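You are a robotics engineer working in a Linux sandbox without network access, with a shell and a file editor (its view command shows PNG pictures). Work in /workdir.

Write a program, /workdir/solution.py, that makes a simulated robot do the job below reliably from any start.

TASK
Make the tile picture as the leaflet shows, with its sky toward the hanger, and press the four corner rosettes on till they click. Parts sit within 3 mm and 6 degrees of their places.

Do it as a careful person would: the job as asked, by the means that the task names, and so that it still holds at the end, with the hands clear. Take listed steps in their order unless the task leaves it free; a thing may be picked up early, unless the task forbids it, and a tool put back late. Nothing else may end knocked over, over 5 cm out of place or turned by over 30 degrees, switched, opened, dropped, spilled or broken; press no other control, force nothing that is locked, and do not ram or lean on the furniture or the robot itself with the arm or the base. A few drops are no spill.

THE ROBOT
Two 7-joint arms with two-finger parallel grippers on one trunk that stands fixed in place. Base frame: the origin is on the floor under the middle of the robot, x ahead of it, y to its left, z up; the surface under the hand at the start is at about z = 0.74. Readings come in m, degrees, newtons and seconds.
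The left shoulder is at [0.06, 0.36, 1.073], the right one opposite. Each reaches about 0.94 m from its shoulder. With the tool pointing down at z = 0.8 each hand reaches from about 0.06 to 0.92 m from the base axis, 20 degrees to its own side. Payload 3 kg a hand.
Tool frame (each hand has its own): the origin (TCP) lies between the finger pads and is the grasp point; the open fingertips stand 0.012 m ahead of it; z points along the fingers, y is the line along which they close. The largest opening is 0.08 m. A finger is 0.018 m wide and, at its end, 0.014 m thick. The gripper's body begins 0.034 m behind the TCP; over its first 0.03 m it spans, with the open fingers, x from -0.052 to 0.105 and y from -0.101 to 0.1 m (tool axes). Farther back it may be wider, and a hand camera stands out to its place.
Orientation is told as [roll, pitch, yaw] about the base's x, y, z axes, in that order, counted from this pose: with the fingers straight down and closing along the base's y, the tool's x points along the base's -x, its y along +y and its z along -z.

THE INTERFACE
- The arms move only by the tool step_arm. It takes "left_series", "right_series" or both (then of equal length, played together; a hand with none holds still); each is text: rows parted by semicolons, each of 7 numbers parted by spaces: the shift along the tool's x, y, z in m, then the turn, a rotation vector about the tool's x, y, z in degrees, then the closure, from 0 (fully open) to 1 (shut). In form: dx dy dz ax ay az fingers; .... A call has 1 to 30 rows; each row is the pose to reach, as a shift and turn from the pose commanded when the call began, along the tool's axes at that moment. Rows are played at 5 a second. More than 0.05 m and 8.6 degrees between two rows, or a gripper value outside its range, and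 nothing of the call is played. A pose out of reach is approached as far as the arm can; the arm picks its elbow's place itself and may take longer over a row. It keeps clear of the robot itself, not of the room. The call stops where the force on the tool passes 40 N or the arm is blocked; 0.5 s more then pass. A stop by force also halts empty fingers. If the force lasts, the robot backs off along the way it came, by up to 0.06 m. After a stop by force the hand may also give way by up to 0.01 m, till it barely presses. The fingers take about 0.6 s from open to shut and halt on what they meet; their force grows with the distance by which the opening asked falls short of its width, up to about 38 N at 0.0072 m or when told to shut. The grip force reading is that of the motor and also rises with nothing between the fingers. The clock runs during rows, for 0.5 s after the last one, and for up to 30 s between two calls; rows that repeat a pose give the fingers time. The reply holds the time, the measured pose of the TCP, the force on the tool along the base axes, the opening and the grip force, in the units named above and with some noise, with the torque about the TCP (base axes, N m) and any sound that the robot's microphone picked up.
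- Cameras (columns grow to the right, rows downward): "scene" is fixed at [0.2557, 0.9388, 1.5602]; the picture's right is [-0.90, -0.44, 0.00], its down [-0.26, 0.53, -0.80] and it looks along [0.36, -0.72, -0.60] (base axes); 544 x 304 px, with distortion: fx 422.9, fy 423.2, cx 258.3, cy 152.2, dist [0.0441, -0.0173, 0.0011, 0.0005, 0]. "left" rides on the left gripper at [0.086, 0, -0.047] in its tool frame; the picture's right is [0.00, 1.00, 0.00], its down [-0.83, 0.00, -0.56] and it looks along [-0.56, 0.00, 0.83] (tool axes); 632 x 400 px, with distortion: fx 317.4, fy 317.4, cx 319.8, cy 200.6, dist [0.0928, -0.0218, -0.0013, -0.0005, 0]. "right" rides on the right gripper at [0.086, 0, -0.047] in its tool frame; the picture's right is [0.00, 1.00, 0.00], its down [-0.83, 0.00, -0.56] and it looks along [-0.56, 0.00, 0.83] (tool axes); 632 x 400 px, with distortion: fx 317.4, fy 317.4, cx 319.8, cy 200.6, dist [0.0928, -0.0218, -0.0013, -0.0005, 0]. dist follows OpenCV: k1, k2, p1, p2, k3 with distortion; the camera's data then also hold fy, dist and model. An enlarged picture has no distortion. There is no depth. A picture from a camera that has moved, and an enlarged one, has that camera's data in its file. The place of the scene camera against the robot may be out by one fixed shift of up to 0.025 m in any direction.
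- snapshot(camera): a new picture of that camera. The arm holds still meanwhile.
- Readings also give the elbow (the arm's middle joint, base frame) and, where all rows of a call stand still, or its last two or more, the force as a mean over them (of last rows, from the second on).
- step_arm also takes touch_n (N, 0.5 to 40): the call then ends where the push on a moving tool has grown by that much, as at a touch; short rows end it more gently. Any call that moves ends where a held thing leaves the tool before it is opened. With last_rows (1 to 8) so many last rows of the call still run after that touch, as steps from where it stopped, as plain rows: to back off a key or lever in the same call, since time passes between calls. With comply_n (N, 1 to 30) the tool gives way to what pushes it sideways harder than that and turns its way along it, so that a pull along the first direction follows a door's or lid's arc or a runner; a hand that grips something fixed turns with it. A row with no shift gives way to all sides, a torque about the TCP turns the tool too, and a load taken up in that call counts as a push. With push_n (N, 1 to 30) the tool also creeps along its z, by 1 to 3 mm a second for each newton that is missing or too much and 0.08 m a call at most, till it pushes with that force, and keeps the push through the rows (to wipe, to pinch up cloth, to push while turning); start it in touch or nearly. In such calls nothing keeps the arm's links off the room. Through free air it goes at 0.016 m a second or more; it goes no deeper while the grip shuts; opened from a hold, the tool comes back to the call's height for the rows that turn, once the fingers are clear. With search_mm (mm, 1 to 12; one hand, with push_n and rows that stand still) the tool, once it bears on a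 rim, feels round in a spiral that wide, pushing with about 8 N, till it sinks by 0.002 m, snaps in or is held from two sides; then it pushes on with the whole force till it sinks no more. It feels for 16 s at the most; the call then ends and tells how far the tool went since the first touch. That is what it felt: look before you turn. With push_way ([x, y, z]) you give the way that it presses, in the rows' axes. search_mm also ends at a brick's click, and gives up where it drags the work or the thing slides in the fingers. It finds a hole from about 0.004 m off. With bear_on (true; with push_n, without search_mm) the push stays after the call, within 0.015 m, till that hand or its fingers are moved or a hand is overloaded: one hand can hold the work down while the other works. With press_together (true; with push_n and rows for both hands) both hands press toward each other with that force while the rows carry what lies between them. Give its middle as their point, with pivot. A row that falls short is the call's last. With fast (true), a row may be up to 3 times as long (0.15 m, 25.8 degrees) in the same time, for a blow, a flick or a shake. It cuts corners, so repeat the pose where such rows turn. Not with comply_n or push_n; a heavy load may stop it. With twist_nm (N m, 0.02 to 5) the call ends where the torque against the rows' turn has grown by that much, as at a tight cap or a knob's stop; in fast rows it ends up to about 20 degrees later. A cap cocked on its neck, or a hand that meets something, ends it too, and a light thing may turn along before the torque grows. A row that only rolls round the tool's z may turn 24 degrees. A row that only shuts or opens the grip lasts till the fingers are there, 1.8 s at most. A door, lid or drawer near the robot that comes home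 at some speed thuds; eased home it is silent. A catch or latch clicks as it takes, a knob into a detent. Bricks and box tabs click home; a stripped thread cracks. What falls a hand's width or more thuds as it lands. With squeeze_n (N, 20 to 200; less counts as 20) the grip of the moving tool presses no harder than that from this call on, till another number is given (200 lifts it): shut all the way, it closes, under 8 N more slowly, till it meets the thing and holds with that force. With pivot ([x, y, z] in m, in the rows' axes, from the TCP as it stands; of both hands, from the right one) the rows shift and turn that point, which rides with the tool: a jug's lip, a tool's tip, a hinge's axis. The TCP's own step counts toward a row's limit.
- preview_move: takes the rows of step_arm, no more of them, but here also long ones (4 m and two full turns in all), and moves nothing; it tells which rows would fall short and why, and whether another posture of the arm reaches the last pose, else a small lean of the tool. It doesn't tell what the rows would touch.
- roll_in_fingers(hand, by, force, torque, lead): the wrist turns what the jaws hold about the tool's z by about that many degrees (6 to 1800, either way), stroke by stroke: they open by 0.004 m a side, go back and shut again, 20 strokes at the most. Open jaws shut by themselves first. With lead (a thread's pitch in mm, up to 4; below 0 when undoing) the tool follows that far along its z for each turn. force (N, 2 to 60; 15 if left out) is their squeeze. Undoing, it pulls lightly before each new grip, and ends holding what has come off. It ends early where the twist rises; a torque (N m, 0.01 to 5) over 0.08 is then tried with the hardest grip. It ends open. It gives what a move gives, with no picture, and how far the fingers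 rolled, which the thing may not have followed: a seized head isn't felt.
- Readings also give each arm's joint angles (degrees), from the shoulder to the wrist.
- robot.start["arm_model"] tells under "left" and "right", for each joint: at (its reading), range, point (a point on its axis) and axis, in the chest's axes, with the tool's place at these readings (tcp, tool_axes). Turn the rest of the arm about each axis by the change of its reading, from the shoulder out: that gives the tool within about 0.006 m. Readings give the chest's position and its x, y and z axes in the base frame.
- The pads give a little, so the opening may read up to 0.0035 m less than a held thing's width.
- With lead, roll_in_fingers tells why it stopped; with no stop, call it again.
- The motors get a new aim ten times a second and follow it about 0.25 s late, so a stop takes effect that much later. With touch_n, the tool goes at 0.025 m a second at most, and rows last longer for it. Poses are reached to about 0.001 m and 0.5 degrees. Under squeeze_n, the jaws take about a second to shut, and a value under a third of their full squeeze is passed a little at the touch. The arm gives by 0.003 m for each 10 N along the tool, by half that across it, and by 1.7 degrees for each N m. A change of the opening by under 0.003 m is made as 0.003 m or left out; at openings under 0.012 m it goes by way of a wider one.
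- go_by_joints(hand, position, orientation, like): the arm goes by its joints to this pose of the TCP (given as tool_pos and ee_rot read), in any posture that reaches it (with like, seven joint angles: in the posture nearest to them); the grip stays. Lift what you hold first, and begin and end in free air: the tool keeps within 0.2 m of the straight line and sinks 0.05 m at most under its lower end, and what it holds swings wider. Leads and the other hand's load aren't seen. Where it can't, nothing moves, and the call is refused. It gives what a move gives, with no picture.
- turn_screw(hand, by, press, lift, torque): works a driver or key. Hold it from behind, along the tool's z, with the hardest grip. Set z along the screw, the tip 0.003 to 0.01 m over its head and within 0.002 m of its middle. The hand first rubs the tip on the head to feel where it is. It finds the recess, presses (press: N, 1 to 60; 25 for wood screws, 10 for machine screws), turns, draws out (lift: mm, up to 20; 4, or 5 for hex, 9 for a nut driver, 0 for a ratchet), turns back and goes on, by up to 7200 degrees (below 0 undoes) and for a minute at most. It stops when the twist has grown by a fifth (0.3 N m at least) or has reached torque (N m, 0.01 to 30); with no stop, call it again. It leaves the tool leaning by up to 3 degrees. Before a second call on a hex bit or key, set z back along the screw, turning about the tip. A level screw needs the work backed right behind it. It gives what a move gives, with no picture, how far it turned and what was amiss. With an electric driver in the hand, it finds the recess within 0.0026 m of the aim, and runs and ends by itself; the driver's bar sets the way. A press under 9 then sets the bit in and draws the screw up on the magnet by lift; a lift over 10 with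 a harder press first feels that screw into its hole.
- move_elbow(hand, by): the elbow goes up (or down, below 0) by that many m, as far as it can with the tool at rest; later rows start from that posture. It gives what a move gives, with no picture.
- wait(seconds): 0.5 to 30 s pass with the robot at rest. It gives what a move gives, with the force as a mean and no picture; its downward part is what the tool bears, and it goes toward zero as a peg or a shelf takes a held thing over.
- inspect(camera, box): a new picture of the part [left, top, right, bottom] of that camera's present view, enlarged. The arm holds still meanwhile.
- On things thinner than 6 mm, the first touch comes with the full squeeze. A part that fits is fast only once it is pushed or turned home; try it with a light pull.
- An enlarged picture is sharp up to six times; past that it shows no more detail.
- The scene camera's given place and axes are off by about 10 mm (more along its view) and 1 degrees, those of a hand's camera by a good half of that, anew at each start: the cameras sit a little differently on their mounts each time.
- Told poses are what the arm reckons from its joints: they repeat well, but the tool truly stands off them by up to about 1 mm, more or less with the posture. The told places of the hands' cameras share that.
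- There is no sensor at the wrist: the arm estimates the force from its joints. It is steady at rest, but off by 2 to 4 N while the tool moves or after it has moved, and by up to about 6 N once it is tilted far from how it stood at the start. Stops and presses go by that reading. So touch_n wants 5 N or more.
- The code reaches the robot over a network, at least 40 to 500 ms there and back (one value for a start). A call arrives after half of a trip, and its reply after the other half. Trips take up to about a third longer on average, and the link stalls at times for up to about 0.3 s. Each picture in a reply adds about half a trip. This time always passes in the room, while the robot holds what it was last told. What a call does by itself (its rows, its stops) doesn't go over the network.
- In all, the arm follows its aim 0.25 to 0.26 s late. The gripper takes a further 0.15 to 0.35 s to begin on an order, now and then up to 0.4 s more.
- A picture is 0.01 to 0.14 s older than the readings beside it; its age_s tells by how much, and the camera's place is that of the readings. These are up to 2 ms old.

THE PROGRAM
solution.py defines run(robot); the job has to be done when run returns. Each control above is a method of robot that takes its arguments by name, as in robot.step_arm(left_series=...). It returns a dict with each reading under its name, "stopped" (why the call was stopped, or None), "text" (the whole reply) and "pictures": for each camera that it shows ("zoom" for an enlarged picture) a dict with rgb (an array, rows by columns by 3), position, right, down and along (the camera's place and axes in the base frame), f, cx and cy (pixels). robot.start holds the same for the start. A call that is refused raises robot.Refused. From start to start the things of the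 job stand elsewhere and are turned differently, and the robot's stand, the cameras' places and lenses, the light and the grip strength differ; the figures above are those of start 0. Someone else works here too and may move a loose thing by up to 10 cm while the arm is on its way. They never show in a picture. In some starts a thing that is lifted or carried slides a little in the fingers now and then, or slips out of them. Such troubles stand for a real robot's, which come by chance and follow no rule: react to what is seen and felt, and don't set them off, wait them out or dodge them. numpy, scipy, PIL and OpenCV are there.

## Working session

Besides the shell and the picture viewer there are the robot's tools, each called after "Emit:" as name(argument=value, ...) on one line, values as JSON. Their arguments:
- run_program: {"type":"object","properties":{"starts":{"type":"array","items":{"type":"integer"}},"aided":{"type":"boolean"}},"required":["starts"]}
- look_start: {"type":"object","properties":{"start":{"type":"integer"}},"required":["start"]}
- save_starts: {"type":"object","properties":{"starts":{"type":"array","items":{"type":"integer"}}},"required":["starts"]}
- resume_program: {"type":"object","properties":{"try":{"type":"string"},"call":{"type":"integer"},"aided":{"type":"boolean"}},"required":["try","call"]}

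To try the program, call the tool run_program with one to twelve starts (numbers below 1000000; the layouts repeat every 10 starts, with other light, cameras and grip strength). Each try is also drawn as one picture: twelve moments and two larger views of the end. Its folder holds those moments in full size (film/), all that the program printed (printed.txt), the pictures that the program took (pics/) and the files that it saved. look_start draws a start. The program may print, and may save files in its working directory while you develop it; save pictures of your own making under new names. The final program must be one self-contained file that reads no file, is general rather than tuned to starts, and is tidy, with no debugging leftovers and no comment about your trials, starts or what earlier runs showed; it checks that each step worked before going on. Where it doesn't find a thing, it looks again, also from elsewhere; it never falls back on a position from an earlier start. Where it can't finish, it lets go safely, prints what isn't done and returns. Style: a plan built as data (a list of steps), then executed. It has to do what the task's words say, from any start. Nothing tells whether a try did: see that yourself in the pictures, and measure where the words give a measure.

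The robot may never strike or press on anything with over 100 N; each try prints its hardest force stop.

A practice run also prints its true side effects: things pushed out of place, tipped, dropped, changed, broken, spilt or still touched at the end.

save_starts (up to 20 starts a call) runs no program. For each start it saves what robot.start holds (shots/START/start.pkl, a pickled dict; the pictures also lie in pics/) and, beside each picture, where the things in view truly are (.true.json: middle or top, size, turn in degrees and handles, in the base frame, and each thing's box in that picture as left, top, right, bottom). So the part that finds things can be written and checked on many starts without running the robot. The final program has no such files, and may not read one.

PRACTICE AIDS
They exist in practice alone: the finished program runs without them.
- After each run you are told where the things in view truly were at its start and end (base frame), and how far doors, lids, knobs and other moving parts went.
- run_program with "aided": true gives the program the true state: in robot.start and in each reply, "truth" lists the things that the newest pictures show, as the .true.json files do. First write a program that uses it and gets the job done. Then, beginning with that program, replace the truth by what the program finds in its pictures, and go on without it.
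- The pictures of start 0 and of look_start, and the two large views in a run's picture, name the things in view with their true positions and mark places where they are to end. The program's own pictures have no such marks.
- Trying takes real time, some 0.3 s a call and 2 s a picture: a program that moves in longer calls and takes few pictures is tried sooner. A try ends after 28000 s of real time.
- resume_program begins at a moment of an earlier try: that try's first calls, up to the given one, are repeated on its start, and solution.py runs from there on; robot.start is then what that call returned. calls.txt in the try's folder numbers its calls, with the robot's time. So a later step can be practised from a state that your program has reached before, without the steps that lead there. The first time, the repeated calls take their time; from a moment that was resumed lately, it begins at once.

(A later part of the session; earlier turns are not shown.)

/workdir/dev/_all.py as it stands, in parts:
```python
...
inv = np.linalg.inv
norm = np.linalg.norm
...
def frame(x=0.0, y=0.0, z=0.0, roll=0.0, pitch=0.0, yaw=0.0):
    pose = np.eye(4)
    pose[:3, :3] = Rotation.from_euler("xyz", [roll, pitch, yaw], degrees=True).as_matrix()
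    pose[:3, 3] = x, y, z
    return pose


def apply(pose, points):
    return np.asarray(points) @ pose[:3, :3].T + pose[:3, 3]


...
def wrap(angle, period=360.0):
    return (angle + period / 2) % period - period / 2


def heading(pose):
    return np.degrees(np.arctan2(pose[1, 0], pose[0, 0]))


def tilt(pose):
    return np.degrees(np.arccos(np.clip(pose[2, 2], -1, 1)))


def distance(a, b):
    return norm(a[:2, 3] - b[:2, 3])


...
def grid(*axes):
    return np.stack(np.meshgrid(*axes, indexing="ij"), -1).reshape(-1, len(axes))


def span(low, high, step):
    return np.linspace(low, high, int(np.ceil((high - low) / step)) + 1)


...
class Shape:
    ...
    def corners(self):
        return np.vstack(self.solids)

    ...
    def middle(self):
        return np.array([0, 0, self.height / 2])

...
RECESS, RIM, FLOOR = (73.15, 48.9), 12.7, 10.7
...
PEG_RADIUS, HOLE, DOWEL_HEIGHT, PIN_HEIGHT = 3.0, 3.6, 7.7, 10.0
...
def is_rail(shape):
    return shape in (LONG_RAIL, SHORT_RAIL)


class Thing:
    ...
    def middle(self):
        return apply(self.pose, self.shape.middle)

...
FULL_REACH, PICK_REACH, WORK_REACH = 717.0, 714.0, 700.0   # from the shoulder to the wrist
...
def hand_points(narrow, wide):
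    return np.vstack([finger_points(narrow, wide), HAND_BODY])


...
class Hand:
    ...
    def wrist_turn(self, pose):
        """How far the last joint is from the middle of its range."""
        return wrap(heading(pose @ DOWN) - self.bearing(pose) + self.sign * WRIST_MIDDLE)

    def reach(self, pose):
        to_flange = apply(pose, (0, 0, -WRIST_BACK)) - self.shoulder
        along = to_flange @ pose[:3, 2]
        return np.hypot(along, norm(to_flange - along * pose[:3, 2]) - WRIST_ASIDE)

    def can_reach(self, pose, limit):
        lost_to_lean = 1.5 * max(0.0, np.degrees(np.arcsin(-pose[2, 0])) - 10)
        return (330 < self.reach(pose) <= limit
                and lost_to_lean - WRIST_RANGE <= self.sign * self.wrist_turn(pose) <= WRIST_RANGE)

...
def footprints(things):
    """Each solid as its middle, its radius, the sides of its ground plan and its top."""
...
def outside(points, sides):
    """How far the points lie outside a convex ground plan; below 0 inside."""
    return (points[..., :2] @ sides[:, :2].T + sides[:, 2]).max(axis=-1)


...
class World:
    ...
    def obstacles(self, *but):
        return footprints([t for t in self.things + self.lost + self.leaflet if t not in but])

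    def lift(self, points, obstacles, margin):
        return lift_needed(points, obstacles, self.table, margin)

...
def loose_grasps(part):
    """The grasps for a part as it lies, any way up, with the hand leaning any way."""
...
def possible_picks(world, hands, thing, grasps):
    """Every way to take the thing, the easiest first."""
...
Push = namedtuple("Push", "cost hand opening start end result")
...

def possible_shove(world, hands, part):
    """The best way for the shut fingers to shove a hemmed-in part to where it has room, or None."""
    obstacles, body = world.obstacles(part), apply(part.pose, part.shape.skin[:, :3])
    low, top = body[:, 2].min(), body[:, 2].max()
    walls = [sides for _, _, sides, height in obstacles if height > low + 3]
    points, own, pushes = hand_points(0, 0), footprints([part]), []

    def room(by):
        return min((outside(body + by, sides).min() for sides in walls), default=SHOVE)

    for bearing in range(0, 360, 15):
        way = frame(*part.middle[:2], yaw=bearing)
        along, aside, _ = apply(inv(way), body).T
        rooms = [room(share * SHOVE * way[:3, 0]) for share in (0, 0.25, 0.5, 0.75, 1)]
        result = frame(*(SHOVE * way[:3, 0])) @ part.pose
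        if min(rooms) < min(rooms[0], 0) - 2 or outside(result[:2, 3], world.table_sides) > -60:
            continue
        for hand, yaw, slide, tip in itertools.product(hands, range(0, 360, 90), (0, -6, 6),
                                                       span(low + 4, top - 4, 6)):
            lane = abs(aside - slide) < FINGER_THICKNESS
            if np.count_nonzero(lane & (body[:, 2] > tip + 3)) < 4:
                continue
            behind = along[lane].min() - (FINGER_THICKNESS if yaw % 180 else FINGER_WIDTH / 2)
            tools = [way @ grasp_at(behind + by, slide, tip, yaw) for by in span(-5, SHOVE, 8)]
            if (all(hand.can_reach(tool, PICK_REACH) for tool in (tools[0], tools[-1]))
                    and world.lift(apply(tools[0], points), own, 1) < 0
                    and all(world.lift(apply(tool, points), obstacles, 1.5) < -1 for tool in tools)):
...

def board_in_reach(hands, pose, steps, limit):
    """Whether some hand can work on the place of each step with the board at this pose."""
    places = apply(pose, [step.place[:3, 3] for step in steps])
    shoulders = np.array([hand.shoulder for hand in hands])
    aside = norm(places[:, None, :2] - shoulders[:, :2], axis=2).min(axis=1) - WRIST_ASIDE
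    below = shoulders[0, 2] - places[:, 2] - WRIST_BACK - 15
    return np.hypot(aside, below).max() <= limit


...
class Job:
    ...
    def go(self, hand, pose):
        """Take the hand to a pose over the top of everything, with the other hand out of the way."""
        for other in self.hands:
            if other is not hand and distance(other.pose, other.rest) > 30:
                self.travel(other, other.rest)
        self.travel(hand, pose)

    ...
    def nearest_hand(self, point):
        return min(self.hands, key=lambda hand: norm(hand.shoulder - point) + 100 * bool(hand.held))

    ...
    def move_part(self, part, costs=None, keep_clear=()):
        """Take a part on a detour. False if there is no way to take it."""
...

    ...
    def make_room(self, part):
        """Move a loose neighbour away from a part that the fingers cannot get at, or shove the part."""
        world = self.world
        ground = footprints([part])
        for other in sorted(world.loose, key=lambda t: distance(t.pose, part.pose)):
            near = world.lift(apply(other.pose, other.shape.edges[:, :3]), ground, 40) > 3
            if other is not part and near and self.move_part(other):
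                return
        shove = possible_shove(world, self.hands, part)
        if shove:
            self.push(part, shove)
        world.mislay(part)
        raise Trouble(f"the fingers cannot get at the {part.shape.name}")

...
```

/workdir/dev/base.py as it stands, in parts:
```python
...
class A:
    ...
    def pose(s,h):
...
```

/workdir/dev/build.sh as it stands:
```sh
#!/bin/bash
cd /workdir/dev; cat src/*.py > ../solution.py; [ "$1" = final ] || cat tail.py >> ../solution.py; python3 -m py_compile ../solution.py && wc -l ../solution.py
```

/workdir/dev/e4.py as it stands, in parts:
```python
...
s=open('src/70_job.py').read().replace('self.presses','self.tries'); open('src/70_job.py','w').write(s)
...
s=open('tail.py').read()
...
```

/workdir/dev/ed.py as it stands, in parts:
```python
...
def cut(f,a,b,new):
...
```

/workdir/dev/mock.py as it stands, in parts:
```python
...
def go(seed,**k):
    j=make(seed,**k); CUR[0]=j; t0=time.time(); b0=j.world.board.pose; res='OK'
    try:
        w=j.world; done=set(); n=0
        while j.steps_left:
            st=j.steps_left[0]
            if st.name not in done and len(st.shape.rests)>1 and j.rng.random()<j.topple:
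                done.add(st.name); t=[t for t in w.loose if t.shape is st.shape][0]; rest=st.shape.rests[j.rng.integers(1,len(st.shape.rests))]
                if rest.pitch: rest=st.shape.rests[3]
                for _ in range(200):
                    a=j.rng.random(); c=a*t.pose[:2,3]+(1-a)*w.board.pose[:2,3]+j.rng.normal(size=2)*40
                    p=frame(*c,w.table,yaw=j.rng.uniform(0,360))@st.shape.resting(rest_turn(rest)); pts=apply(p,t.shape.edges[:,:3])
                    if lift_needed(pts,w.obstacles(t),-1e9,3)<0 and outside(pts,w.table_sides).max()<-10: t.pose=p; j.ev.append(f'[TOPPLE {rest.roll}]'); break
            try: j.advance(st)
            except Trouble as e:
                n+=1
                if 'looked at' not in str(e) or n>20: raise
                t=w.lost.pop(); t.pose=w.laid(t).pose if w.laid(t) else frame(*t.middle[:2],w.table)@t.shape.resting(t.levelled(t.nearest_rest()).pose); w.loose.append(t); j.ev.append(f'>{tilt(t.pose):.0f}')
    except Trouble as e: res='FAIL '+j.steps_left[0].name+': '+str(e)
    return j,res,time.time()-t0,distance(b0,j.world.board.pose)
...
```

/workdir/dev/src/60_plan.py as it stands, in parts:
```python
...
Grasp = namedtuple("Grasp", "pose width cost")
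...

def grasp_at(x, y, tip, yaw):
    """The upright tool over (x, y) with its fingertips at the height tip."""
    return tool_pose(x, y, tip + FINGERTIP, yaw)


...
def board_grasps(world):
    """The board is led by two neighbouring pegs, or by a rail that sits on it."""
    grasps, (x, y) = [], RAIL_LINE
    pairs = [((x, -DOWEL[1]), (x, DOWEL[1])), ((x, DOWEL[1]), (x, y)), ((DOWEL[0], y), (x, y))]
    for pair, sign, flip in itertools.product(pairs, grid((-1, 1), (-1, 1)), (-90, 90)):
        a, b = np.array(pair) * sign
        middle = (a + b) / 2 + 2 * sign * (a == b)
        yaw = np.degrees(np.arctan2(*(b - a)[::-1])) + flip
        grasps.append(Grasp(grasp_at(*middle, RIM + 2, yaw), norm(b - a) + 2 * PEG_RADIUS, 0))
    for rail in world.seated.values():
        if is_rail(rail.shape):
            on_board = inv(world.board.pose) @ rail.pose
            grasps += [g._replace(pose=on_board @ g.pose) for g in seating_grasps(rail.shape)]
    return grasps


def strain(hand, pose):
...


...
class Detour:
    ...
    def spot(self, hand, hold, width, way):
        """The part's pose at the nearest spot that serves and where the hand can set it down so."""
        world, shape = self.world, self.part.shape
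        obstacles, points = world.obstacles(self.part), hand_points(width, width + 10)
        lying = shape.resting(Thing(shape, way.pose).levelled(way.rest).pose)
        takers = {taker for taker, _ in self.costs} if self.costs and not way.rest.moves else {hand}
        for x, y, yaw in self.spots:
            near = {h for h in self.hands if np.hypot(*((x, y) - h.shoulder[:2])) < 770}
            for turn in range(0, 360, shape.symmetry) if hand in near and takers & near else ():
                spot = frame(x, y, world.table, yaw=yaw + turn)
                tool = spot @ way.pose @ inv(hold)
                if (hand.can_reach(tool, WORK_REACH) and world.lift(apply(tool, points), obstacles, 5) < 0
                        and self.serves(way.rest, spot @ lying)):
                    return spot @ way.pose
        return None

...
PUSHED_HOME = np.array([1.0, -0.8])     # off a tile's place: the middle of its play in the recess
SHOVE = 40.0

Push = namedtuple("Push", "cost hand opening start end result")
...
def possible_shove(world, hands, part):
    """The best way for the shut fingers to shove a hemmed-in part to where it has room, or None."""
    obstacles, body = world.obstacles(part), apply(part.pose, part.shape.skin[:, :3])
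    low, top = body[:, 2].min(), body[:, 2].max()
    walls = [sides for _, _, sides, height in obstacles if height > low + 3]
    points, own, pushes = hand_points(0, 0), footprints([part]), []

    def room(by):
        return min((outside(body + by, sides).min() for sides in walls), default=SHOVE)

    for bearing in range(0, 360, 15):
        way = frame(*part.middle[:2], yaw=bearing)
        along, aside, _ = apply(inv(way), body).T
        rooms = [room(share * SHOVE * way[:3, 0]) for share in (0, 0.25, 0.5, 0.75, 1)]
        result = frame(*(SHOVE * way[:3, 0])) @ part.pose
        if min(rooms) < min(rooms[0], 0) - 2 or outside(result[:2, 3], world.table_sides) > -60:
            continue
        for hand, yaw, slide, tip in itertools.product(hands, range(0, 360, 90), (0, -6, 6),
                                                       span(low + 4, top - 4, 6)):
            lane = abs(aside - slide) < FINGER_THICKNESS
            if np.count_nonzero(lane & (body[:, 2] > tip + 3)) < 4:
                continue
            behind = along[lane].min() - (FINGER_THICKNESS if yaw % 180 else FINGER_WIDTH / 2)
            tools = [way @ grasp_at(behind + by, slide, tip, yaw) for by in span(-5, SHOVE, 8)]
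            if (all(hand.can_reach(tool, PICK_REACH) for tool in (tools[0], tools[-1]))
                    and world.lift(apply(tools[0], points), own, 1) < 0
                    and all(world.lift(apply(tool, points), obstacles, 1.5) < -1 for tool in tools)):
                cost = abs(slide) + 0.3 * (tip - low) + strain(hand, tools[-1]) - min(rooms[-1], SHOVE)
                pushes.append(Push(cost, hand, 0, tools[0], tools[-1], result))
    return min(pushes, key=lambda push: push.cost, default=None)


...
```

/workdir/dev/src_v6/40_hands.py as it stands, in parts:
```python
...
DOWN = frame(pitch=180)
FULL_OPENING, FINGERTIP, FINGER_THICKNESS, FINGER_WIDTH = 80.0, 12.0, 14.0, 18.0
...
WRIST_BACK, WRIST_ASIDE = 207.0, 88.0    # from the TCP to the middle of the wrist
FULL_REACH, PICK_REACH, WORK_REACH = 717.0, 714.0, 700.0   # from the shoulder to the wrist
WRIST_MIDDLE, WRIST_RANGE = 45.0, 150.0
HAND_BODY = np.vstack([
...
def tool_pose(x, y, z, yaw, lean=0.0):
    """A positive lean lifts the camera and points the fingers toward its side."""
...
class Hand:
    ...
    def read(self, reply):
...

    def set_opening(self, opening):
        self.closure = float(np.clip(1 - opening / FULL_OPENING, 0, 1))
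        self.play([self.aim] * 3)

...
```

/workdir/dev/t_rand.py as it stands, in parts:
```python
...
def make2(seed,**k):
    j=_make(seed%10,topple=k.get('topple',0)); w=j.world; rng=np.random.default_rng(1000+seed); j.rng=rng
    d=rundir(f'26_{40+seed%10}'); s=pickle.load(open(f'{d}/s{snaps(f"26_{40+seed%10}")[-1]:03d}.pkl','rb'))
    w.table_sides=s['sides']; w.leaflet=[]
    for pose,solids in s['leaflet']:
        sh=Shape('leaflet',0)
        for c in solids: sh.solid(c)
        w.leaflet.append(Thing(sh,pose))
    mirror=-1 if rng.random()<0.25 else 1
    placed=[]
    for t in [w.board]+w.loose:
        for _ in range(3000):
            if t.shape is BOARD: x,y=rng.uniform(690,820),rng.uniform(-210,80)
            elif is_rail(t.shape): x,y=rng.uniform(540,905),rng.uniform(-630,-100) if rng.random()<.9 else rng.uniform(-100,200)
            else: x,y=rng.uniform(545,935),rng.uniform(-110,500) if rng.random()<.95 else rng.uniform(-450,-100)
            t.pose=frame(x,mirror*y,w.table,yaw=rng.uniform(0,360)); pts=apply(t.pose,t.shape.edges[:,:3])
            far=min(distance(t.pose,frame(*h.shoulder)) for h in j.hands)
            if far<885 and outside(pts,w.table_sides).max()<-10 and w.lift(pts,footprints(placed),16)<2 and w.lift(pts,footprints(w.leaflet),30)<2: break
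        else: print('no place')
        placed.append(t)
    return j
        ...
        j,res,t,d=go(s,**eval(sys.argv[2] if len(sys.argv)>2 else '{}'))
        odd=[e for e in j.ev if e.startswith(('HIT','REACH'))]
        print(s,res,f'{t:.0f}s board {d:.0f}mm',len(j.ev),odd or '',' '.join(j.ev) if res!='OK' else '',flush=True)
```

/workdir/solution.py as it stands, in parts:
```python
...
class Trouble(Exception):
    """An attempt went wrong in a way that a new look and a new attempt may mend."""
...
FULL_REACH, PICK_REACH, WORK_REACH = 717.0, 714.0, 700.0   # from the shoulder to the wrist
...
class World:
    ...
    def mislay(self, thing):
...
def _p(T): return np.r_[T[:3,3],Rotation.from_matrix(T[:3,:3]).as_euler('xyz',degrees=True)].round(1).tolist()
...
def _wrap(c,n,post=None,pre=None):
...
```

```bash
cd /workdir/dev; export OMP_NUM_THREADS=1 OPENBLAS_NUM_THREADS=1; cat ed.py; python3 - <<'EOF'
import re
f='src/60_plan.py'; s=open(f).read()
def sub(a,b):
    global s
    assert s.count(a)==1,(s.count(a),a); s=s.replace(a,b)
sub('''def grasp_at(x, y, tip, yaw):
    """The upright tool over (x, y) with its fingertips at the height tip."""
    return tool_pose(x, y, tip + FINGERTIP, yaw)
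''','''def grasp_at(x, y, tip, yaw, lean=0.0):
    """The tool with its fingertips over (x, y) at the height tip."""
    return tool_pose(x, y, tip, yaw, lean) @ frame(z=-FINGERTIP)
''')
sub('''    for pair, sign, flip in itertools.product(pairs, grid((-1, 1), (-1, 1)), (-90, 90)):
''','''    for pair, sign, flip, lean in itertools.product(pairs, grid((-1, 1), (-1, 1)), (-90, 90), (0, 15)):
''')
sub('''        grasps.append(Grasp(grasp_at(*middle, RIM + 2, yaw), norm(b - a) + 2 * PEG_RADIUS, 0))
''','''        tool = grasp_at(*middle, RIM + 2 + 0.1 * lean, yaw, lean)
        grasps.append(Grasp(tool, norm(b - a) + 2 * PEG_RADIUS, lean))
''')
sub('''SHOVE = 40.0
''','''SHOVE, WITHIN_REACH = 40.0, 770.0       # how far a part is shoved; from a shoulder, over the table
SHOVING = ((0, 0), (90, 0), (180, 0), (270, 0), (180, 15), (180, 27), (180, 39))    # yaw and lean
''')
sub('''    """The best way for the shut fingers to shove a hemmed-in part to where it has room, or None."""
''','''    """The best way for the shut fingers to shove a part to where it has room and is in reach, or None."""
''')
sub('''        for hand, yaw, slide, tip in itertools.product(hands, range(0, 360, 90), (0, -6, 6),
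                                                       span(low + 4, top - 4, 6)):
''','''        too_far = max(0.0, min(norm((result[:3, 3] - hand.shoulder)[:2]) for hand in hands) - WITHIN_REACH)
        for hand, (yaw, lean), slide, tip in itertools.product(hands, SHOVING, (0, -6, 6),
                                                               span(low + 4, top - 4, 6)):
''')
sub('''            behind = along[lane].min() - (FINGER_THICKNESS if yaw % 180 else FINGER_WIDTH / 2)
            tools = [way @ grasp_at(behind + by, slide, tip, yaw) for by in span(-5, SHOVE, 8)]
''','''            half = (FINGER_THICKNESS if yaw % 180 else FINGER_WIDTH / 2) / np.cos(np.radians(lean))
            behind = along[lane].min() - half - (top - tip) * np.tan(np.radians(lean))
            tools = [way @ grasp_at(behind + by, slide, tip, yaw, lean) for by in span(-5, SHOVE, 8)]
''')
sub('''                cost = abs(slide) + 0.3 * (tip - low) + strain(hand, tools[-1]) - min(rooms[-1], SHOVE)
''','''                cost = (abs(slide) + 0.3 * (tip - low + lean) + strain(hand, tools[-1])
                        + 2 * too_far - min(rooms[-1], SHOVE))
''')
sub('''            near = {h for h in self.hands if np.hypot(*((x, y) - h.shoulder[:2])) < 770}
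''','''            near = {h for h in self.hands if np.hypot(*((x, y) - h.shoulder[:2])) < WITHIN_REACH}
''')
sub('''SHOVE, WITHIN_REACH = 40.0, 770.0       # how far a part is shoved; from a shoulder, over the table
''','''SHOVE = 40.0
''')
open(f,'w').write(s)
f='src/40_hands.py'; s=open(f).read()
sub('''WRIST_MIDDLE, WRIST_RANGE''','''WITHIN_REACH = 770.0                     # over the table, from the shoulder to the upright tool
WRIST_MIDDLE, WRIST_RANGE''')
open(f,'w').write(s)
f='mock.py'; s=open(f).read()
sub('''                if 'looked at' not in str(e) or n>20: raise
''','''                if 'cannot get at' in str(e) and getattr(j,'shoved',0) and n<=20: j.shoved=0; w.loose.append(w.lost.pop()); continue
                if 'looked at' not in str(e) or n>20: raise
''')
sub('''def set_opening''','''_push=Job.push
def push(j,t,p): j.shoved=1; j.ev.append(f'SHOVE{tilt(p.start@DOWN):.0f}'); _push(j,t,p)
Job.push=push
def set_opening''')
open(f,'w').write(s)
EOF
sed -i "s/e.startswith(('HIT','REACH'))/e.startswith(('HIT','REACH','SHOVE'))/" t_rand.py
(timeout 560 python3 t_rand.py "[0,2,6,9,25]" > o0.txt 2>&1 &  timeout 560 python3 t_rand.py "[63,64,67,74,76]" > o1.txt 2>&1; wait); cat o0.txt o1.txt | cut -c1-260
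```

```text
def sub(f,a,b):
    f=next(x for x in __import__('glob').glob('/workdir/dev/src/*') if f in x)
    s=open(f).read(); assert s.count(a)==1,(f,a[:60],s.count(a)); open(f,'w').write(s.replace(a,b))
def cut(f,a,b,new):
    f=next(x for x in __import__('glob').glob('/workdir/dev/src/*') if f in x)
    s=open(f).read(); assert s.count(a)==1,(f,a,s.count(a)); i=s.index(a); j=s.index(b,i) if b else len(s); open(f,'w').write(s[:i]+new+s[j:])
0 FAIL right rail: the fingers cannot get at the short rail 26s board 60mm 15 ['SHOVE27', 'SHOVE27'] trunk:r board:r sun:l sun:r palm:r cloud:r boat:l boat:r trunk:r hut:l long:r long:r short:r SHOVE27 SHOVE27
2 FAIL right rail: the fingers cannot get at the short rail 17s board 60mm 14 ['SHOVE39'] board:r sun:l/L18 sun:l palm:r/L6 palm:r cloud:r boat:r trunk:l/L24 trunk:l hut:l long:r long:l short:r SHOVE39
6 FAIL bottom rail: the fingers cannot get at the long rail 12s board 119mm 12 ['SHOVE27'] board:r sun:r palm:l/L27 palm:r cloud:l cloud:r boat:l/L18 boat:r trunk:r hut:r long:r SHOVE27
9 FAIL right rail: the fingers cannot get at the short rail 18s board 20mm 15 ['SHOVE27', 'SHOVE27'] board:l sun:r sun:l palm:l cloud:r cloud:l boat:l trunk:l hut:l long:l long:l/L18 long:l short:l SHOVE27 SHOVE27
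25 FAIL bottom rail: the fingers cannot get at the long rail 20s board 52mm 15 ['SHOVE27', 'SHOVE39'] board:r sun:l/L12 sun:r palm:l palm:r cloud:l/L6 cloud:r boat:l boat:r trunk:r hut:r long:r short:r SHOVE27 SHOVE39
63 FAIL right rail: the fingers cannot get at the short rail 17s board 108mm 16 ['SHOVE39', 'SHOVE39'] board:r sun:r palm:l/L6 palm:r cloud:r/L12 cloud:r boat:l trunk:r hut:l hut:r long:r long:r/L18 long:r short:r SHOVE39 SHOVE39
64 FAIL right rail: the fingers cannot get at the short rail 21s board 64mm 16 ['SHOVE39', 'SHOVE39'] board:r sun:l sun:r palm:r cloud:l cloud:r boat:r trunk:l trunk:r hut:l/L6 hut:r long:r long:r short:r SHOVE39 SHOVE39
67 FAIL right rail: the fingers cannot get at the short rail 21s board 100mm 17 ['SHOVE27', 'SHOVE39', 'SHOVE39'] board:r sun:r palm:r/o10 cloud:l/L6 cloud:r boat:l boat:r trunk:l trunk:r hut:l/L12 hut:r long:r long:r short:r SHOVE27 SHOVE39 SHOVE39
74 FAIL bottom rail: the fingers cannot get at the long rail 10s board 30mm 11 ['SHOVE39'] board:l sun:l/L12 sun:l palm:l cloud:l boat:l trunk:l hut:l/L27 hut:l long:l SHOVE39
76 FAIL left rail: the fingers cannot get at the short rail 14s board 60mm 13 ['SHOVE27', 'SHOVE39', 'SHOVE39'] board:l sun:l palm:l cloud:l/L12 cloud:l boat:l trunk:l hut:l long:r long:r SHOVE27 SHOVE39 SHOVE39
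```

```bash
cd /workdir/dev; export OMP_NUM_THREADS=1 OPENBLAS_NUM_THREADS=1; cat > t_r3.py <<'EOF'
from t_rand import *
for s in (0,6):
    j=make2(s); w=j.world
    t=max([t for t in w.loose if is_rail(t.shape)],key=lambda t:distance(t.pose,frame(*j.nearest_hand(t.middle).shoulder)))
    w.loose=[t]; print('sides',w.table_sides.round(2).tolist()[:30])
    for i in range(3):
        h=j.nearest_hand(t.middle); t0=time.time(); p=possible_shove(w,j.hands,t)
        print(P(t.pose),round(distance(t.pose,frame(*h.shoulder))),len(possible_picks(w,j.hands,t,loose_grasps(t))),p and (round(p.cost),P(p.start@DOWN),P(p.end@DOWN)),round(time.time()-t0,1))
        if not p: break
        t.pose=p.result
EOF
python3 t_r3.py
```

```text
sides [[-0.02, 1.0, -653.66], [0.65, -0.76, -1126.48], [1.0, -0.05, -1085.18], [0.96, -0.27, -1143.65], [-1.0, 0.0, 516.0], [-1.0, 0.05, 487.92], [1.0, -0.0, -1100.0], [0.99, 0.13, -1135.39], [-0.45, -0.89, -418.59], [0.0, -1.0, -730.0], [0.0, 1.0, -666.0], [0.06, 1.0, -712.53], [0.54, 0.84, -1056.42], [0.4, 0.92, -956.9]]
[871.6, -363.4, 740.0, 0.0, 0.0, 87.1] 812 0 (91, [852.6, -434.2, 759.7, 0.0, 27.0, -105.0], [864.3, -390.7, 759.7, 0.0, 27.0, -105.0]) 1.2
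[882.0, -324.7, 740.0, 0.0, 0.0, 87.1] 823 0 (147, [851.5, -272.0, 759.7, 0.0, 27.0, 120.0], [874.0, -310.9, 759.7, 0.0, 27.0, 120.0]) 1.2
[902.0, -359.4, 740.0, 0.0, 0.0, 87.1] 842 0 None 0.6
sides [[-1.0, 0.0, 516.0], [-1.0, 0.06, 480.23], [1.0, -0.0, -1100.0], [1.0, 0.08, -1077.21], [0.0, 1.0, -662.0], [0.29, 0.96, -873.15], [0.97, -0.23, -1137.33], [0.58, -0.82, -1097.83], [-1.0, -0.01, 510.56], [-0.95, -0.32, 267.53], [0.0, -1.0, -730.0], [-0.45, -0.89, -415.01]]
[851.8, -606.1, 740.0, 0.0, 0.0, 63.0] 829 0 (141, [837.5, -552.6, 754.7, 0.0, 27.0, 105.0], [849.2, -596.1, 754.7, 0.0, 27.0, 105.0]) 0.9
[862.2, -644.7, 740.0, 0.0, 0.0, 63.0] 851 0 None 0.5
```

```bash
cd /workdir/dev; export OMP_NUM_THREADS=1 OPENBLAS_NUM_THREADS=1; python3 - <<'EOF'
from ed import *
sub('60','''SHOVING = ((0, 0), (90, 0), (180, 0), (270, 0), (180, 15), (180, 27), (180, 39))    # yaw and lean
''','''# The tool's yaw and lean against the way of a shove. Leaning, it rakes the part toward the wrist.
SHOVING = ((0, 0), (90, 0), (180, 0), (270, 0), (180, -15), (180, -27), (0, 15), (0, 27), (0, 39))
''')
sub('60','''(top - tip) * np.tan(np.radians(lean))''','''(top - tip) * np.tan(np.radians(abs(lean)))''')
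sub('60','''0.3 * (tip - low + lean)''','''0.3 * (tip - low + abs(lean))''')
sub('60','''    for bearing in range(0, 360, 15):
        way = frame(*part.middle[:2], yaw=bearing)
''','''    def too_far(pose):
        return max(0.0, min(distance(pose, frame(*hand.shoulder)) for hand in hands) - WITHIN_REACH)

    for bearing in range(0, 360, 15):
        way = frame(*part.middle[:2], yaw=bearing)
''')
sub('60','''        if min(rooms) < min(rooms[0], 0) - 2 or outside(result[:2, 3], world.table_sides) > -60:
            continue
        too_far = max(0.0, min(norm((result[:3, 3] - hand.shoulder)[:2]) for hand in hands) - WITHIN_REACH)
''','''        if (min(rooms) < min(rooms[0], 0) - 2 or too_far(result) > too_far(part.pose)
                or outside(result[:2, 3], world.table_sides) > -60):
            continue
''')
sub('60','''2 * too_far - min''','''2 * too_far(result) - min''')
EOF
(timeout 560 python3 t_rand.py "[0,2,6,9,25]" > o0.txt 2>&1 &  timeout 560 python3 t_rand.py "[63,64,67,74,76]" > o1.txt 2>&1; wait); cat o0.txt o1.txt | cut -c1-260
```

```text
0 OK 27s board 60mm 21 ['SHOVE15'] 
2 OK 21s board 60mm 20 ['SHOVE39'] 
6 OK 31s board 119mm 22 ['SHOVE27'] 
9 OK 38s board 20mm 22 ['SHOVE27'] 
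25 FAIL bottom rail: the bottom rail could not be taken 42s board 52mm 18 ['SHOVE39'] board:r sun:l/L12 sun:r palm:l palm:r cloud:l/L6 cloud:r boat:l boat:r trunk:r hut:r long:r short:r SHOVE39 short:r short:r short:r short:r
63 OK 20s board 108mm 22 ['SHOVE39'] 
64 FAIL right rail: the fingers cannot get at the short rail 16s board 64mm 14  board:r sun:l sun:r palm:r cloud:l cloud:r boat:r trunk:l trunk:r hut:l/L6 hut:r long:r long:r short:r
67 OK 24s board 100mm 22 ['SHOVE27'] 
74 FAIL bottom rail: the fingers cannot get at the long rail 11s board 30mm 10  board:l sun:l/L12 sun:l palm:l cloud:l boat:l trunk:l hut:l/L27 hut:l long:l
76 OK 22s board 60mm 20 ['SHOVE27'] 
```

```bash
cd /workdir/dev; export OMP_NUM_THREADS=1 OPENBLAS_NUM_THREADS=1; python3 - <<'EOF'
from ed import *
sub('70','''        ground = footprints([part])
        for other in sorted(world.loose, key=lambda t: distance(t.pose, part.pose)):
            near = world.lift(apply(other.pose, other.shape.edges[:, :3]), ground, 40) > 3
            if other is not part and near and self.move_part(other):
''','''        around = [(middle, radius + 40, sides - (0, 0, 40), top)
                  for middle, radius, sides, top in footprints([part])]
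        for other in sorted(world.loose, key=lambda t: distance(t.pose, part.pose)):
            near = world.lift(apply(other.pose, other.shape.edges[:, :3]), around, 0) > 3
            if other is not part and near and self.move_part(other, keep_clear=around):
''')
EOF
cat > t_r3.py <<'EOF'
from t_rand import *
for s in (64,74):
    j,res,_,_=go(s); w=j.world; t=w.lost[-1]; h=j.nearest_hand(t.middle)
    print(s,res,P(t.pose),'leaf',P(w.leaflet[0].pose),w.leaflet[0].shape.corners[:,1].min(),w.leaflet[0].shape.corners[:,1].max(),'edge',outside(t.pose[:2,3],w.table_sides))
    print([(x.shape.name,P(x.pose)[:2]) for x in w.things if distance(x.pose,t.pose)<170])
    ob=w.obstacles(t)
    for yaw,lean in ((180,-27),(0,27),(0,39),(0,45)):
      for db in (-30,0,30):
        way=frame(*t.middle[:2],yaw=h.bearing(t.pose)+180+db)
        tool=way@grasp_at(-38,0,749,yaw,lean)
        print(yaw,lean,db,round(h.reach(tool)),round(h.sign*h.wrist_turn(tool)),h.can_reach(tool,PICK_REACH),round(w.lift(apply(tool,hand_points(0,0)),ob,1.5),1))
EOF
python3 t_r3.py; python3 t_rand.py "[25]"
```

```text
64 FAIL right rail: the fingers cannot get at the short rail [896.0, -556.5, 740.0, 0.0, 0.0, 43.4] leaf [988.0, -0.0, 739.6, 0.0, 0.0, 0.0] -401.0 49.0 edge -128.70130820628265
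[]
180 -27 -30 743 74 False -6.0
180 -27 0 738 45 False -6.0
180 -27 30 743 16 False -6.0
0 27 -30 743 -106 False -6.0
0 27 0 738 -135 False -6.0
0 27 30 743 -164 False -6.0
0 39 -30 726 -106 False -4.9
0 39 0 721 -135 False -4.9
0 39 30 726 -164 False -4.9
0 45 -30 720 -106 False -4.4
0 45 0 718 -135 False -4.4
0 45 30 720 -164 False -4.4
74 FAIL bottom rail: the fingers cannot get at the long rail [879.0, -50.9, 740.0, 0.0, 0.0, 83.1] leaf [988.0, -0.0, 739.6, 0.0, 0.0, 0.0] -401.0 49.0 edge -198.10966727571213
[('long rail', [763.3, 61.7]), ('rosette', [789.7, -93.3])]
180 -27 -30 759 74 False -6.0
180 -27 0 755 45 False 5.7
180 -27 30 759 16 False -6.0
0 27 -30 759 -106 False -6.0
0 27 0 755 -135 False -6.0
0 27 30 759 -164 False -6.0
0 39 -30 742 -106 False -4.9
0 39 0 737 -135 False -4.9
0 39 30 742 -164 False -4.9
0 45 -30 736 -106 False -4.4
0 45 0 734 -135 False -4.4
0 45 30 736 -164 False -4.4
25 OK 29s board 52mm 24 ['SHOVE27', 'SHOVE15'] 
```

```bash
cd /workdir/dev; export OMP_NUM_THREADS=1 OPENBLAS_NUM_THREADS=1; python3 - <<'EOF'
from ed import *
sub('60','''        for hand, (yaw, lean), slide, tip in itertools.product(hands, SHOVING, (0, -6, 6),
                                                               span(low + 4, top - 4, 6)):
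''','''        slides, tips = (0, -6, 6, aside.min() + 9, aside.max() - 9), span(low + 4, top - 4, 6)
        for hand, (yaw, lean), slide, tip in itertools.product(hands, SHOVING, slides, tips):
''')
EOF
sed -i 's/x,y=rng.uniform(690,820),rng.uniform(-210,80)/x,y=rng.uniform(690,k.get("bx",820)),rng.uniform(-210,80)/; s/if far<885 and/if far<(885 if t.shape is not BOARD else 930) and/' t_rand.py
(timeout 570 python3 t_rand.py "[64,74,0,6]+list(range(26,60))" > o0.txt 2>&1 &  timeout 570 python3 t_rand.py "range(200,240)" "dict(bx=900)" > o1.txt 2>&1; wait); cat o0.txt o1.txt | grep -v " OK .*[0-9] *$" | cut -c1-260; cat o0.txt o1.txt | wc -l
```

```text
64 OK 34s board 64mm 25 ['SHOVE39'] 
74 OK 21s board 30mm 21 ['SHOVE39'] 
0 OK 33s board 60mm 21 ['SHOVE15'] 
6 OK 31s board 119mm 22 ['SHOVE27'] 
34 FAIL boat tile: the fingers cannot get at the boat tile 10s board 0mm 6  sun:l/L27 sun:r palm:r cloud:l cloud:r long:r/L6
35 OK 28s board 80mm 21 ['SHOVE39'] 
39 FAIL trunk tile: the fingers cannot get at the trunk tile 14s board 17mm 7  sun:r board:r sun:r palm:l palm:r cloud:r boat:l
204 OK 41s board 65mm 24 ['SHOVE39'] 
207 OK 24s board 118mm 19 ['SHOVE39', 'SHOVE15'] 
211 OK 25s board 75mm 20 ['SHOVE27'] 
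45
```

```bash
cd /workdir/dev; export OMP_NUM_THREADS=1 OPENBLAS_NUM_THREADS=1; cat o1.txt | awk '{printf "%s:%s ", $1,$5}'; echo; cat > t_r3.py <<'EOF'
from t_rand import *
for s in eval(sys.argv[1]):
    j,res,_,_=go(s); w=j.world; t=w.lost[-1]; h=j.nearest_hand(t.middle)
    print(s,res,P(t.pose),'far',round(distance(t.pose,frame(*h.shoulder))),'rel',round(wrap(heading(t.pose)-h.bearing(t.pose),90)),'leaf',P(w.leaflet[0].pose),w.leaflet[0].shape.corners[:,1].min(),w.leaflet[0].shape.corners[:,1].max(),'edge',outside(t.pose[:2,3],w.table_sides))
    print([(x.shape.name,P(x.pose)[:2]) for x in w.things if distance(x.pose,t.pose)<170])
    ob=w.obstacles(t)
    G=loose_grasps(t); print(len(G),len(possible_picks(w,j.hands,t,G)),sum(h.can_reach(t.pose@g.pose,PICK_REACH) for g in G), min(round(h.reach(t.pose@g.pose)) for g in G))
    for g in G:
        p=t.pose@g.pose
        if h.can_reach(p,PICK_REACH): print(P(p@DOWN),round(h.reach(p)),round(w.lift(apply(p,hand_points(g.width,g.width+6)),ob,.8),1))
EOF
python3 t_r3.py "[34,39]" | cut -c1-250 | head -40
```

```text
200:41mm 201:42mm 202:20mm 203:114mm 204:65mm 205:73mm 206:20mm 207:118mm 208:20mm 209:41mm 210:82mm 211:75mm 212:118mm 213:30mm 214:132mm 215:101mm 216:41mm 217:90mm 218:85mm 219:24mm 220:110mm 221:62mm 
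34 FAIL boat tile: the fingers cannot get at the boat tile [874.0, -56.5, 740.0, 0.0, 0.0, 56.4] far 869 rel 36 leaf [988.0, -0.0, 739.6, 0.0, 0.0, 0.0] -401.0 49.0 edge -202.48468383293414
[]
900 0 33 695
[871.1, -60.8, 753.2, 0.0, -48.0, 56.4] 706 34.7
[871.3, -60.6, 753.4, 0.0, -45.0, 56.4] 708 28.2
[871.4, -60.4, 753.7, 0.0, -42.0, 56.4] 710 21.7
[871.6, -60.1, 753.9, 0.0, -39.0, 56.4] 713 15.1
[871.1, -60.8, 754.7, 0.0, -48.0, 56.4] 706 33.2
[871.3, -60.6, 754.9, 0.0, -45.0, 56.4] 707 26.7
[871.4, -60.4, 755.2, 0.0, -42.0, 56.4] 710 20.2
[871.6, -60.1, 755.4, 0.0, -39.0, 56.4] 712 13.6
[871.1, -60.8, 756.7, 0.0, -48.0, 56.4] 705 31.2
[871.3, -60.6, 756.9, 0.0, -45.0, 56.4] 707 24.7
[871.4, -60.4, 757.2, 0.0, -42.0, 56.4] 709 18.2
[871.6, -60.1, 757.4, 0.0, -39.0, 56.4] 712 11.6
[863.9, -71.6, 753.2, 0.0, -48.0, 56.4] 696 50.1
[864.1, -71.4, 753.4, 0.0, -45.0, 56.4] 698 43.9
[864.2, -71.2, 753.7, 0.0, -42.0, 56.4] 700 37.6
[864.4, -71.0, 753.9, 0.0, -39.0, 56.4] 703 31.3
[864.5, -70.7, 754.2, -0.0, -36.0, 56.4] 706 31.4
[864.7, -70.5, 754.4, 0.0, -33.0, 56.4] 710 25.3
[864.9, -70.2, 754.6, 0.0, -30.0, 56.4] 714 19.1
[863.9, -71.6, 754.7, 0.0, -48.0, 56.4] 696 48.6
[864.1, -71.4, 754.9, 0.0, -45.0, 56.4] 698 42.4
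[864.2, -71.2, 755.2, 0.0, -42.0, 56.4] 700 36.1
[864.4, -71.0, 755.4, 0.0, -39.0, 56.4] 703 29.8
[864.5, -70.7, 755.7, -0.0, -36.0, 56.4] 706 29.9
[864.7, -70.5, 755.9, 0.0, -33.0, 56.4] 709 23.8
[864.9, -70.2, 756.1, 0.0, -30.0, 56.4] 713 17.6
[863.9, -71.6, 756.7, 0.0, -48.0, 56.4] 695 46.6
[864.1, -71.4, 756.9, 0.0, -45.0, 56.4] 697 40.4
[864.2, -71.2, 757.2, 0.0, -42.0, 56.4] 699 34.1
[864.4, -71.0, 757.4, 0.0, -39.0, 56.4] 702 27.8
[864.5, -70.7, 757.7, -0.0, -36.0, 56.4] 705 27.9
[864.7, -70.5, 757.9, 0.0, -33.0, 56.4] 709 21.8
[864.9, -70.2, 758.1, 0.0, -30.0, 56.4] 713 15.6
39 FAIL trunk tile: the fingers cannot get at the trunk tile [911.9, 191.5, 740.0, 0.0, 0.0, -149.8] far 868 rel 41 leaf [864.0, -0.0, 739.8, 0.0, 0.0, 0.0] -377.0 89.0 edge -188.09426121857837
[('rosette', [841.0, 297.8])]
900 0 45 702
[907.4, 188.9, 753.2, 0.0, -48.0, 30.2] 711 125.2
```

```bash
cd /workdir/dev; export OMP_NUM_THREADS=1 OPENBLAS_NUM_THREADS=1; python3 - <<'EOF'
from ed import *
sub('60','''# The tool's yaw and lean against the way of a shove. Leaning, it rakes the part toward the wrist.
SHOVING = ((0, 0), (90, 0), (180, 0), (270, 0), (180, -15), (180, -27), (0, 15), (0, 27), (0, 39))
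''','')
cut('60','def possible_shove','def board_in_reach','''def shoving_tools(body):
    """Cost and pose of the shut fingers just behind these points, which are to go along x."""
    along, aside, height = body.T
    low, top = height.min(), height.max()
    for slide, tip in grid((0, -6, 6, aside.min() + 6, aside.max() - 6), span(low + 4, top - 4, 6)):
        lane = abs(aside - slide) < FINGER_THICKNESS
        if np.count_nonzero(lane & (height > tip + 3)) >= 4:
            for yaw, lean in grid(range(0, 360, 90), (0, -15, 15, -27, 27, 39)):
                slant = np.radians(abs(lean))
                back = (FINGER_THICKNESS if yaw % 180
                        else FINGER_WIDTH / 2 / np.cos(slant) + (top - tip) * np.tan(slant))
                yield (abs(slide) + 0.3 * (tip - low + abs(lean)),
                       grasp_at(along[lane].min() - back - 5, slide, tip, yaw, lean))


def possible_shove(world, hands, part):
    """The best way for the shut fingers to shove a part to where it has room and is in reach, or None."""
    obstacles, body = world.obstacles(part), apply(part.pose, part.shape.skin[:, :3])
    walls = [sides for _, _, sides, height in obstacles if height > body[:, 2].min() + 3]
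    points, own, pushes = hand_points(0, 0), footprints([part]), []

    def room(by):
        return min((outside(body + by, sides).min() for sides in walls), default=SHOVE)

    def too_far(pose):
        return max(0.0, min(distance(pose, frame(*hand.shoulder)) for hand in hands) - WITHIN_REACH)

    for bearing in range(0, 360, 15):
        way = frame(*part.middle[:2], yaw=bearing)
        rooms = [room(share * SHOVE * way[:3, 0]) for share in (0, 0.25, 0.5, 0.75, 1)]
        result, stroke = frame(*(SHOVE * way[:3, 0])) @ part.pose, way @ frame(SHOVE + 5)
        if (min(rooms) < min(rooms[0], 0) - 2 or too_far(result) > too_far(part.pose)
                or outside(result[:2, 3], world.table_sides) > -60):
            continue
        for (cost, tool), hand in itertools.product(shoving_tools(apply(inv(way), body)), hands):
            start, end = way @ tool, stroke @ tool
            if hand.can_reach(start, PICK_REACH) and hand.can_reach(end, PICK_REACH):
                cost += strain(hand, end) + 2 * too_far(result) - min(rooms[-1], SHOVE)
                pushes.append(Push(cost, hand, 0, start, end, result))
    for push in sorted(pushes, key=lambda push: push.cost):
        swept = [apply(push.start + share * (push.end - push.start), points) for share in span(0, 1, 0.17)]
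        if world.lift(swept[0], own, 1) < 0 and all(world.lift(at, obstacles, 1.5) < -1 for at in swept):
            return push
    return None


''')
EOF
(timeout 570 python3 t_rand.py "[34,39,64,74,0,6]+list(range(49,60))" > o0.txt 2>&1 &  timeout 570 python3 t_rand.py "range(222,240)" "dict(bx=900)" > o1.txt 2>&1; wait); cat o0.txt o1.txt | grep -v " OK .*[0-9] *$" | cut -c1-260; cat o0.txt o1.txt | wc -l
```

```text
34 OK 33s board 0mm 25 ['SHOVE39'] 
39 OK 30s board 17mm 23 ['SHOVE39', 'SHOVE27', 'SHOVE27'] 
64 OK 39s board 64mm 25 ['SHOVE39'] 
74 OK 21s board 30mm 21 ['SHOVE39'] 
0 OK 31s board 60mm 21 ['SHOVE15'] 
6 OK 27s board 119mm 22 ['SHOVE27'] 
53 OK 26s board 42mm 20 ['SHOVE27'] 
222 OK 33s board 94mm 23 ['SHOVE39'] 
228 FAIL right rail: the fingers cannot get at the short rail 9s board 0mm 11  board:r sun:r palm:r cloud:r boat:r/L18 boat:r trunk:r hut:l long:r long:r short:r
231 OK 27s board 20mm 24 ['SHOVE39', 'SHOVE39', 'SHOVE39'] 
234 OK 19s board 70mm 22 ['SHOVE39', 'SHOVE39', 'SHOVE39'] 
238 OK 20s board 40mm 20 ['SHOVE39', 'SHOVE39'] 
35
```

```bash
cd /workdir/dev; export OMP_NUM_THREADS=1 OPENBLAS_NUM_THREADS=1; sed -i 's/go(s);/go(s,bx=900);/' t_r3.py; python3 t_r3.py "[228]" | cut -c1-250 | head -6
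```

```text
228 FAIL right rail: the fingers cannot get at the short rail [904.4, -603.8, 740.0, 0.0, 0.0, -113.9] far 879 rel -8 leaf [933.2, -50.4, 739.8, 0.0, 0.0, -3.1] -136.066503727646 524.9042624677093 edge -49.82092885096267
[]
946 0 0 789
```

```bash
cd /workdir/dev; export OMP_NUM_THREADS=1 OPENBLAS_NUM_THREADS=1; rm -rf src_short; cp -r src src_short; sed -i 's/FULL_REACH, PICK_REACH, WORK_REACH = 717.0, 714.0, 700.0/FULL_REACH, PICK_REACH, WORK_REACH = 717.0, 688.0, 678.0/; s/WITHIN_REACH = 770.0/WITHIN_REACH = 730.0/' src_short/40_hands.py; SRC=src_short timeout 570 python3 mock.py "range(10)" | cut -c1-330
```

```text
0 OK 28s board 50mm 22 roset:r board:r sun:l/L27 sun:r palm:l cloud:l/L12 cloud:l boat:l boat:r trunk:l trunk:r hut:l long:r long:r short:r short:r/L6 short:r roset:r roset:l roset:r/L24 roset:r roset:l
1 OK 18s board 66mm 23 board:r trunk:l/L6 SHOVE27 sun:l/L27 sun:l palm:r cloud:l cloud:r boat:l trunk:l trunk:r hut:r long:r long:r short:r short:r/L24 short:r roset:l roset:l/L30 roset:r roset:l roset:l roset:r
2 OK 19s board 106mm 21 board:r sun:r palm:l/L12 palm:r cloud:l cloud:r boat:r trunk:r hut:l/L24 hut:r long:r long:r short:r short:r roset:r roset:l/L6 roset:r roset:l roset:r roset:l roset:r
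3 OK 19s board 50mm 22 short:r board:r sun:l/L18 sun:r palm:l/L18 palm:r cloud:l cloud:r boat:r trunk:l trunk:r hut:r long:r long:r short:r short:r roset:r roset:l roset:r roset:l roset:l roset:r
4 FAIL top left rosette: the fingers cannot get at the rosette 12s board 30mm 17 board:r sun:l/L18 sun:r palm:l palm:r cloud:l cloud:r boat:r trunk:r hut:l hut:r long:r long:r short:r short:r/L12 short:r SHOVE39
5 OK 12s board 64mm 21 board:r sun:l/L45 sun:r/o10 palm:l cloud:l boat:l boat:r trunk:l trunk:r hut:l/L12 hut:l long:r long:r short:r short:r roset:r roset:l roset:l/L6 roset:r roset:l/L33 roset:l
6 OK 19s board 143mm 22 long:r board:r sun:l sun:r palm:l palm:r cloud:l/L24 cloud:r boat:l trunk:r hut:l long:r long:r short:r short:r roset:l roset:r roset:l/L6 roset:r roset:l roset:l/L24 roset:l
7 OK 29s board 142mm 25 long:r board:r sun:r palm:l palm:r cloud:l cloud:r boat:r trunk:l trunk:r hut:l hut:r long:r long:r long:r short:r short:r/L12 short:r roset:l roset:l roset:r roset:l roset:r roset:l/L36 roset:r
8 FAIL top right rosette: the fingers cannot get at the rosette 11s board 41mm 15 board:r sun:l palm:l/L27 palm:l cloud:l boat:l trunk:l hut:l long:r long:r long:l short:r short:r short:l roset:l
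9 OK 25s board 70mm 20 cloud:l hut:r board:l sun:l palm:l palm:l cloud:r boat:l trunk:l hut:r long:r long:r short:r short:r roset:l roset:r roset:l/L6 roset:l roset:l/L12 roset:l
```

```bash
cd /workdir/dev; rm -rf src_short; cat > t_rake.py <<'EOF'

_wrap(Job,'push',None,lambda j,t,p:(t.shape.name,_p(t.pose),p.hand.side,_p(p.start@DOWN),_p(p.end@DOWN)))
_bg=board_grasps
def board_grasps(w): return [g for g in _bg(w) if tilt(g.pose@DOWN)>5]
if _START%10==1: PICK_REACH,WORK_REACH,WITHIN_REACH=688.0,678.0,730.0
else:
    _st=shoving_tools; _done=set(); _fetch=Job.fetch; WITHIN_REACH0=WITHIN_REACH
    def shoving_tools(b): return [(c,t) for c,t in _st(b) if tilt(t@DOWN)>_S.get('lean',-1)]
    def _f2(j,step):
        global WITHIN_REACH
        w=j.world
        for t in [t for t in w.loose if t.shape is step.shape]:
            far=min(distance(t.pose,frame(*h.shoulder)) for h in j.hands)
            if far>(740 if is_rail(t.shape) else 830) and step.name not in _done and len(_done)<4:
                _done.add(step.name); _S['lean']=(20,30)[len(_done)%2]; WITHIN_REACH=600
                p=possible_shove(w,j.hands,t); _S['lean']=-1; WITHIN_REACH=WITHIN_REACH0
                if p: j.push(t,p); w.mislay(t); raise Trouble('raked '+t.shape.name)
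        return _fetch(j,step)
    Job.fetch=_f2
EOF
./build.sh; cat t_rake.py >> ../solution.py; python3 -m py_compile ../solution.py
```

```text
2378 ../solution.py
```

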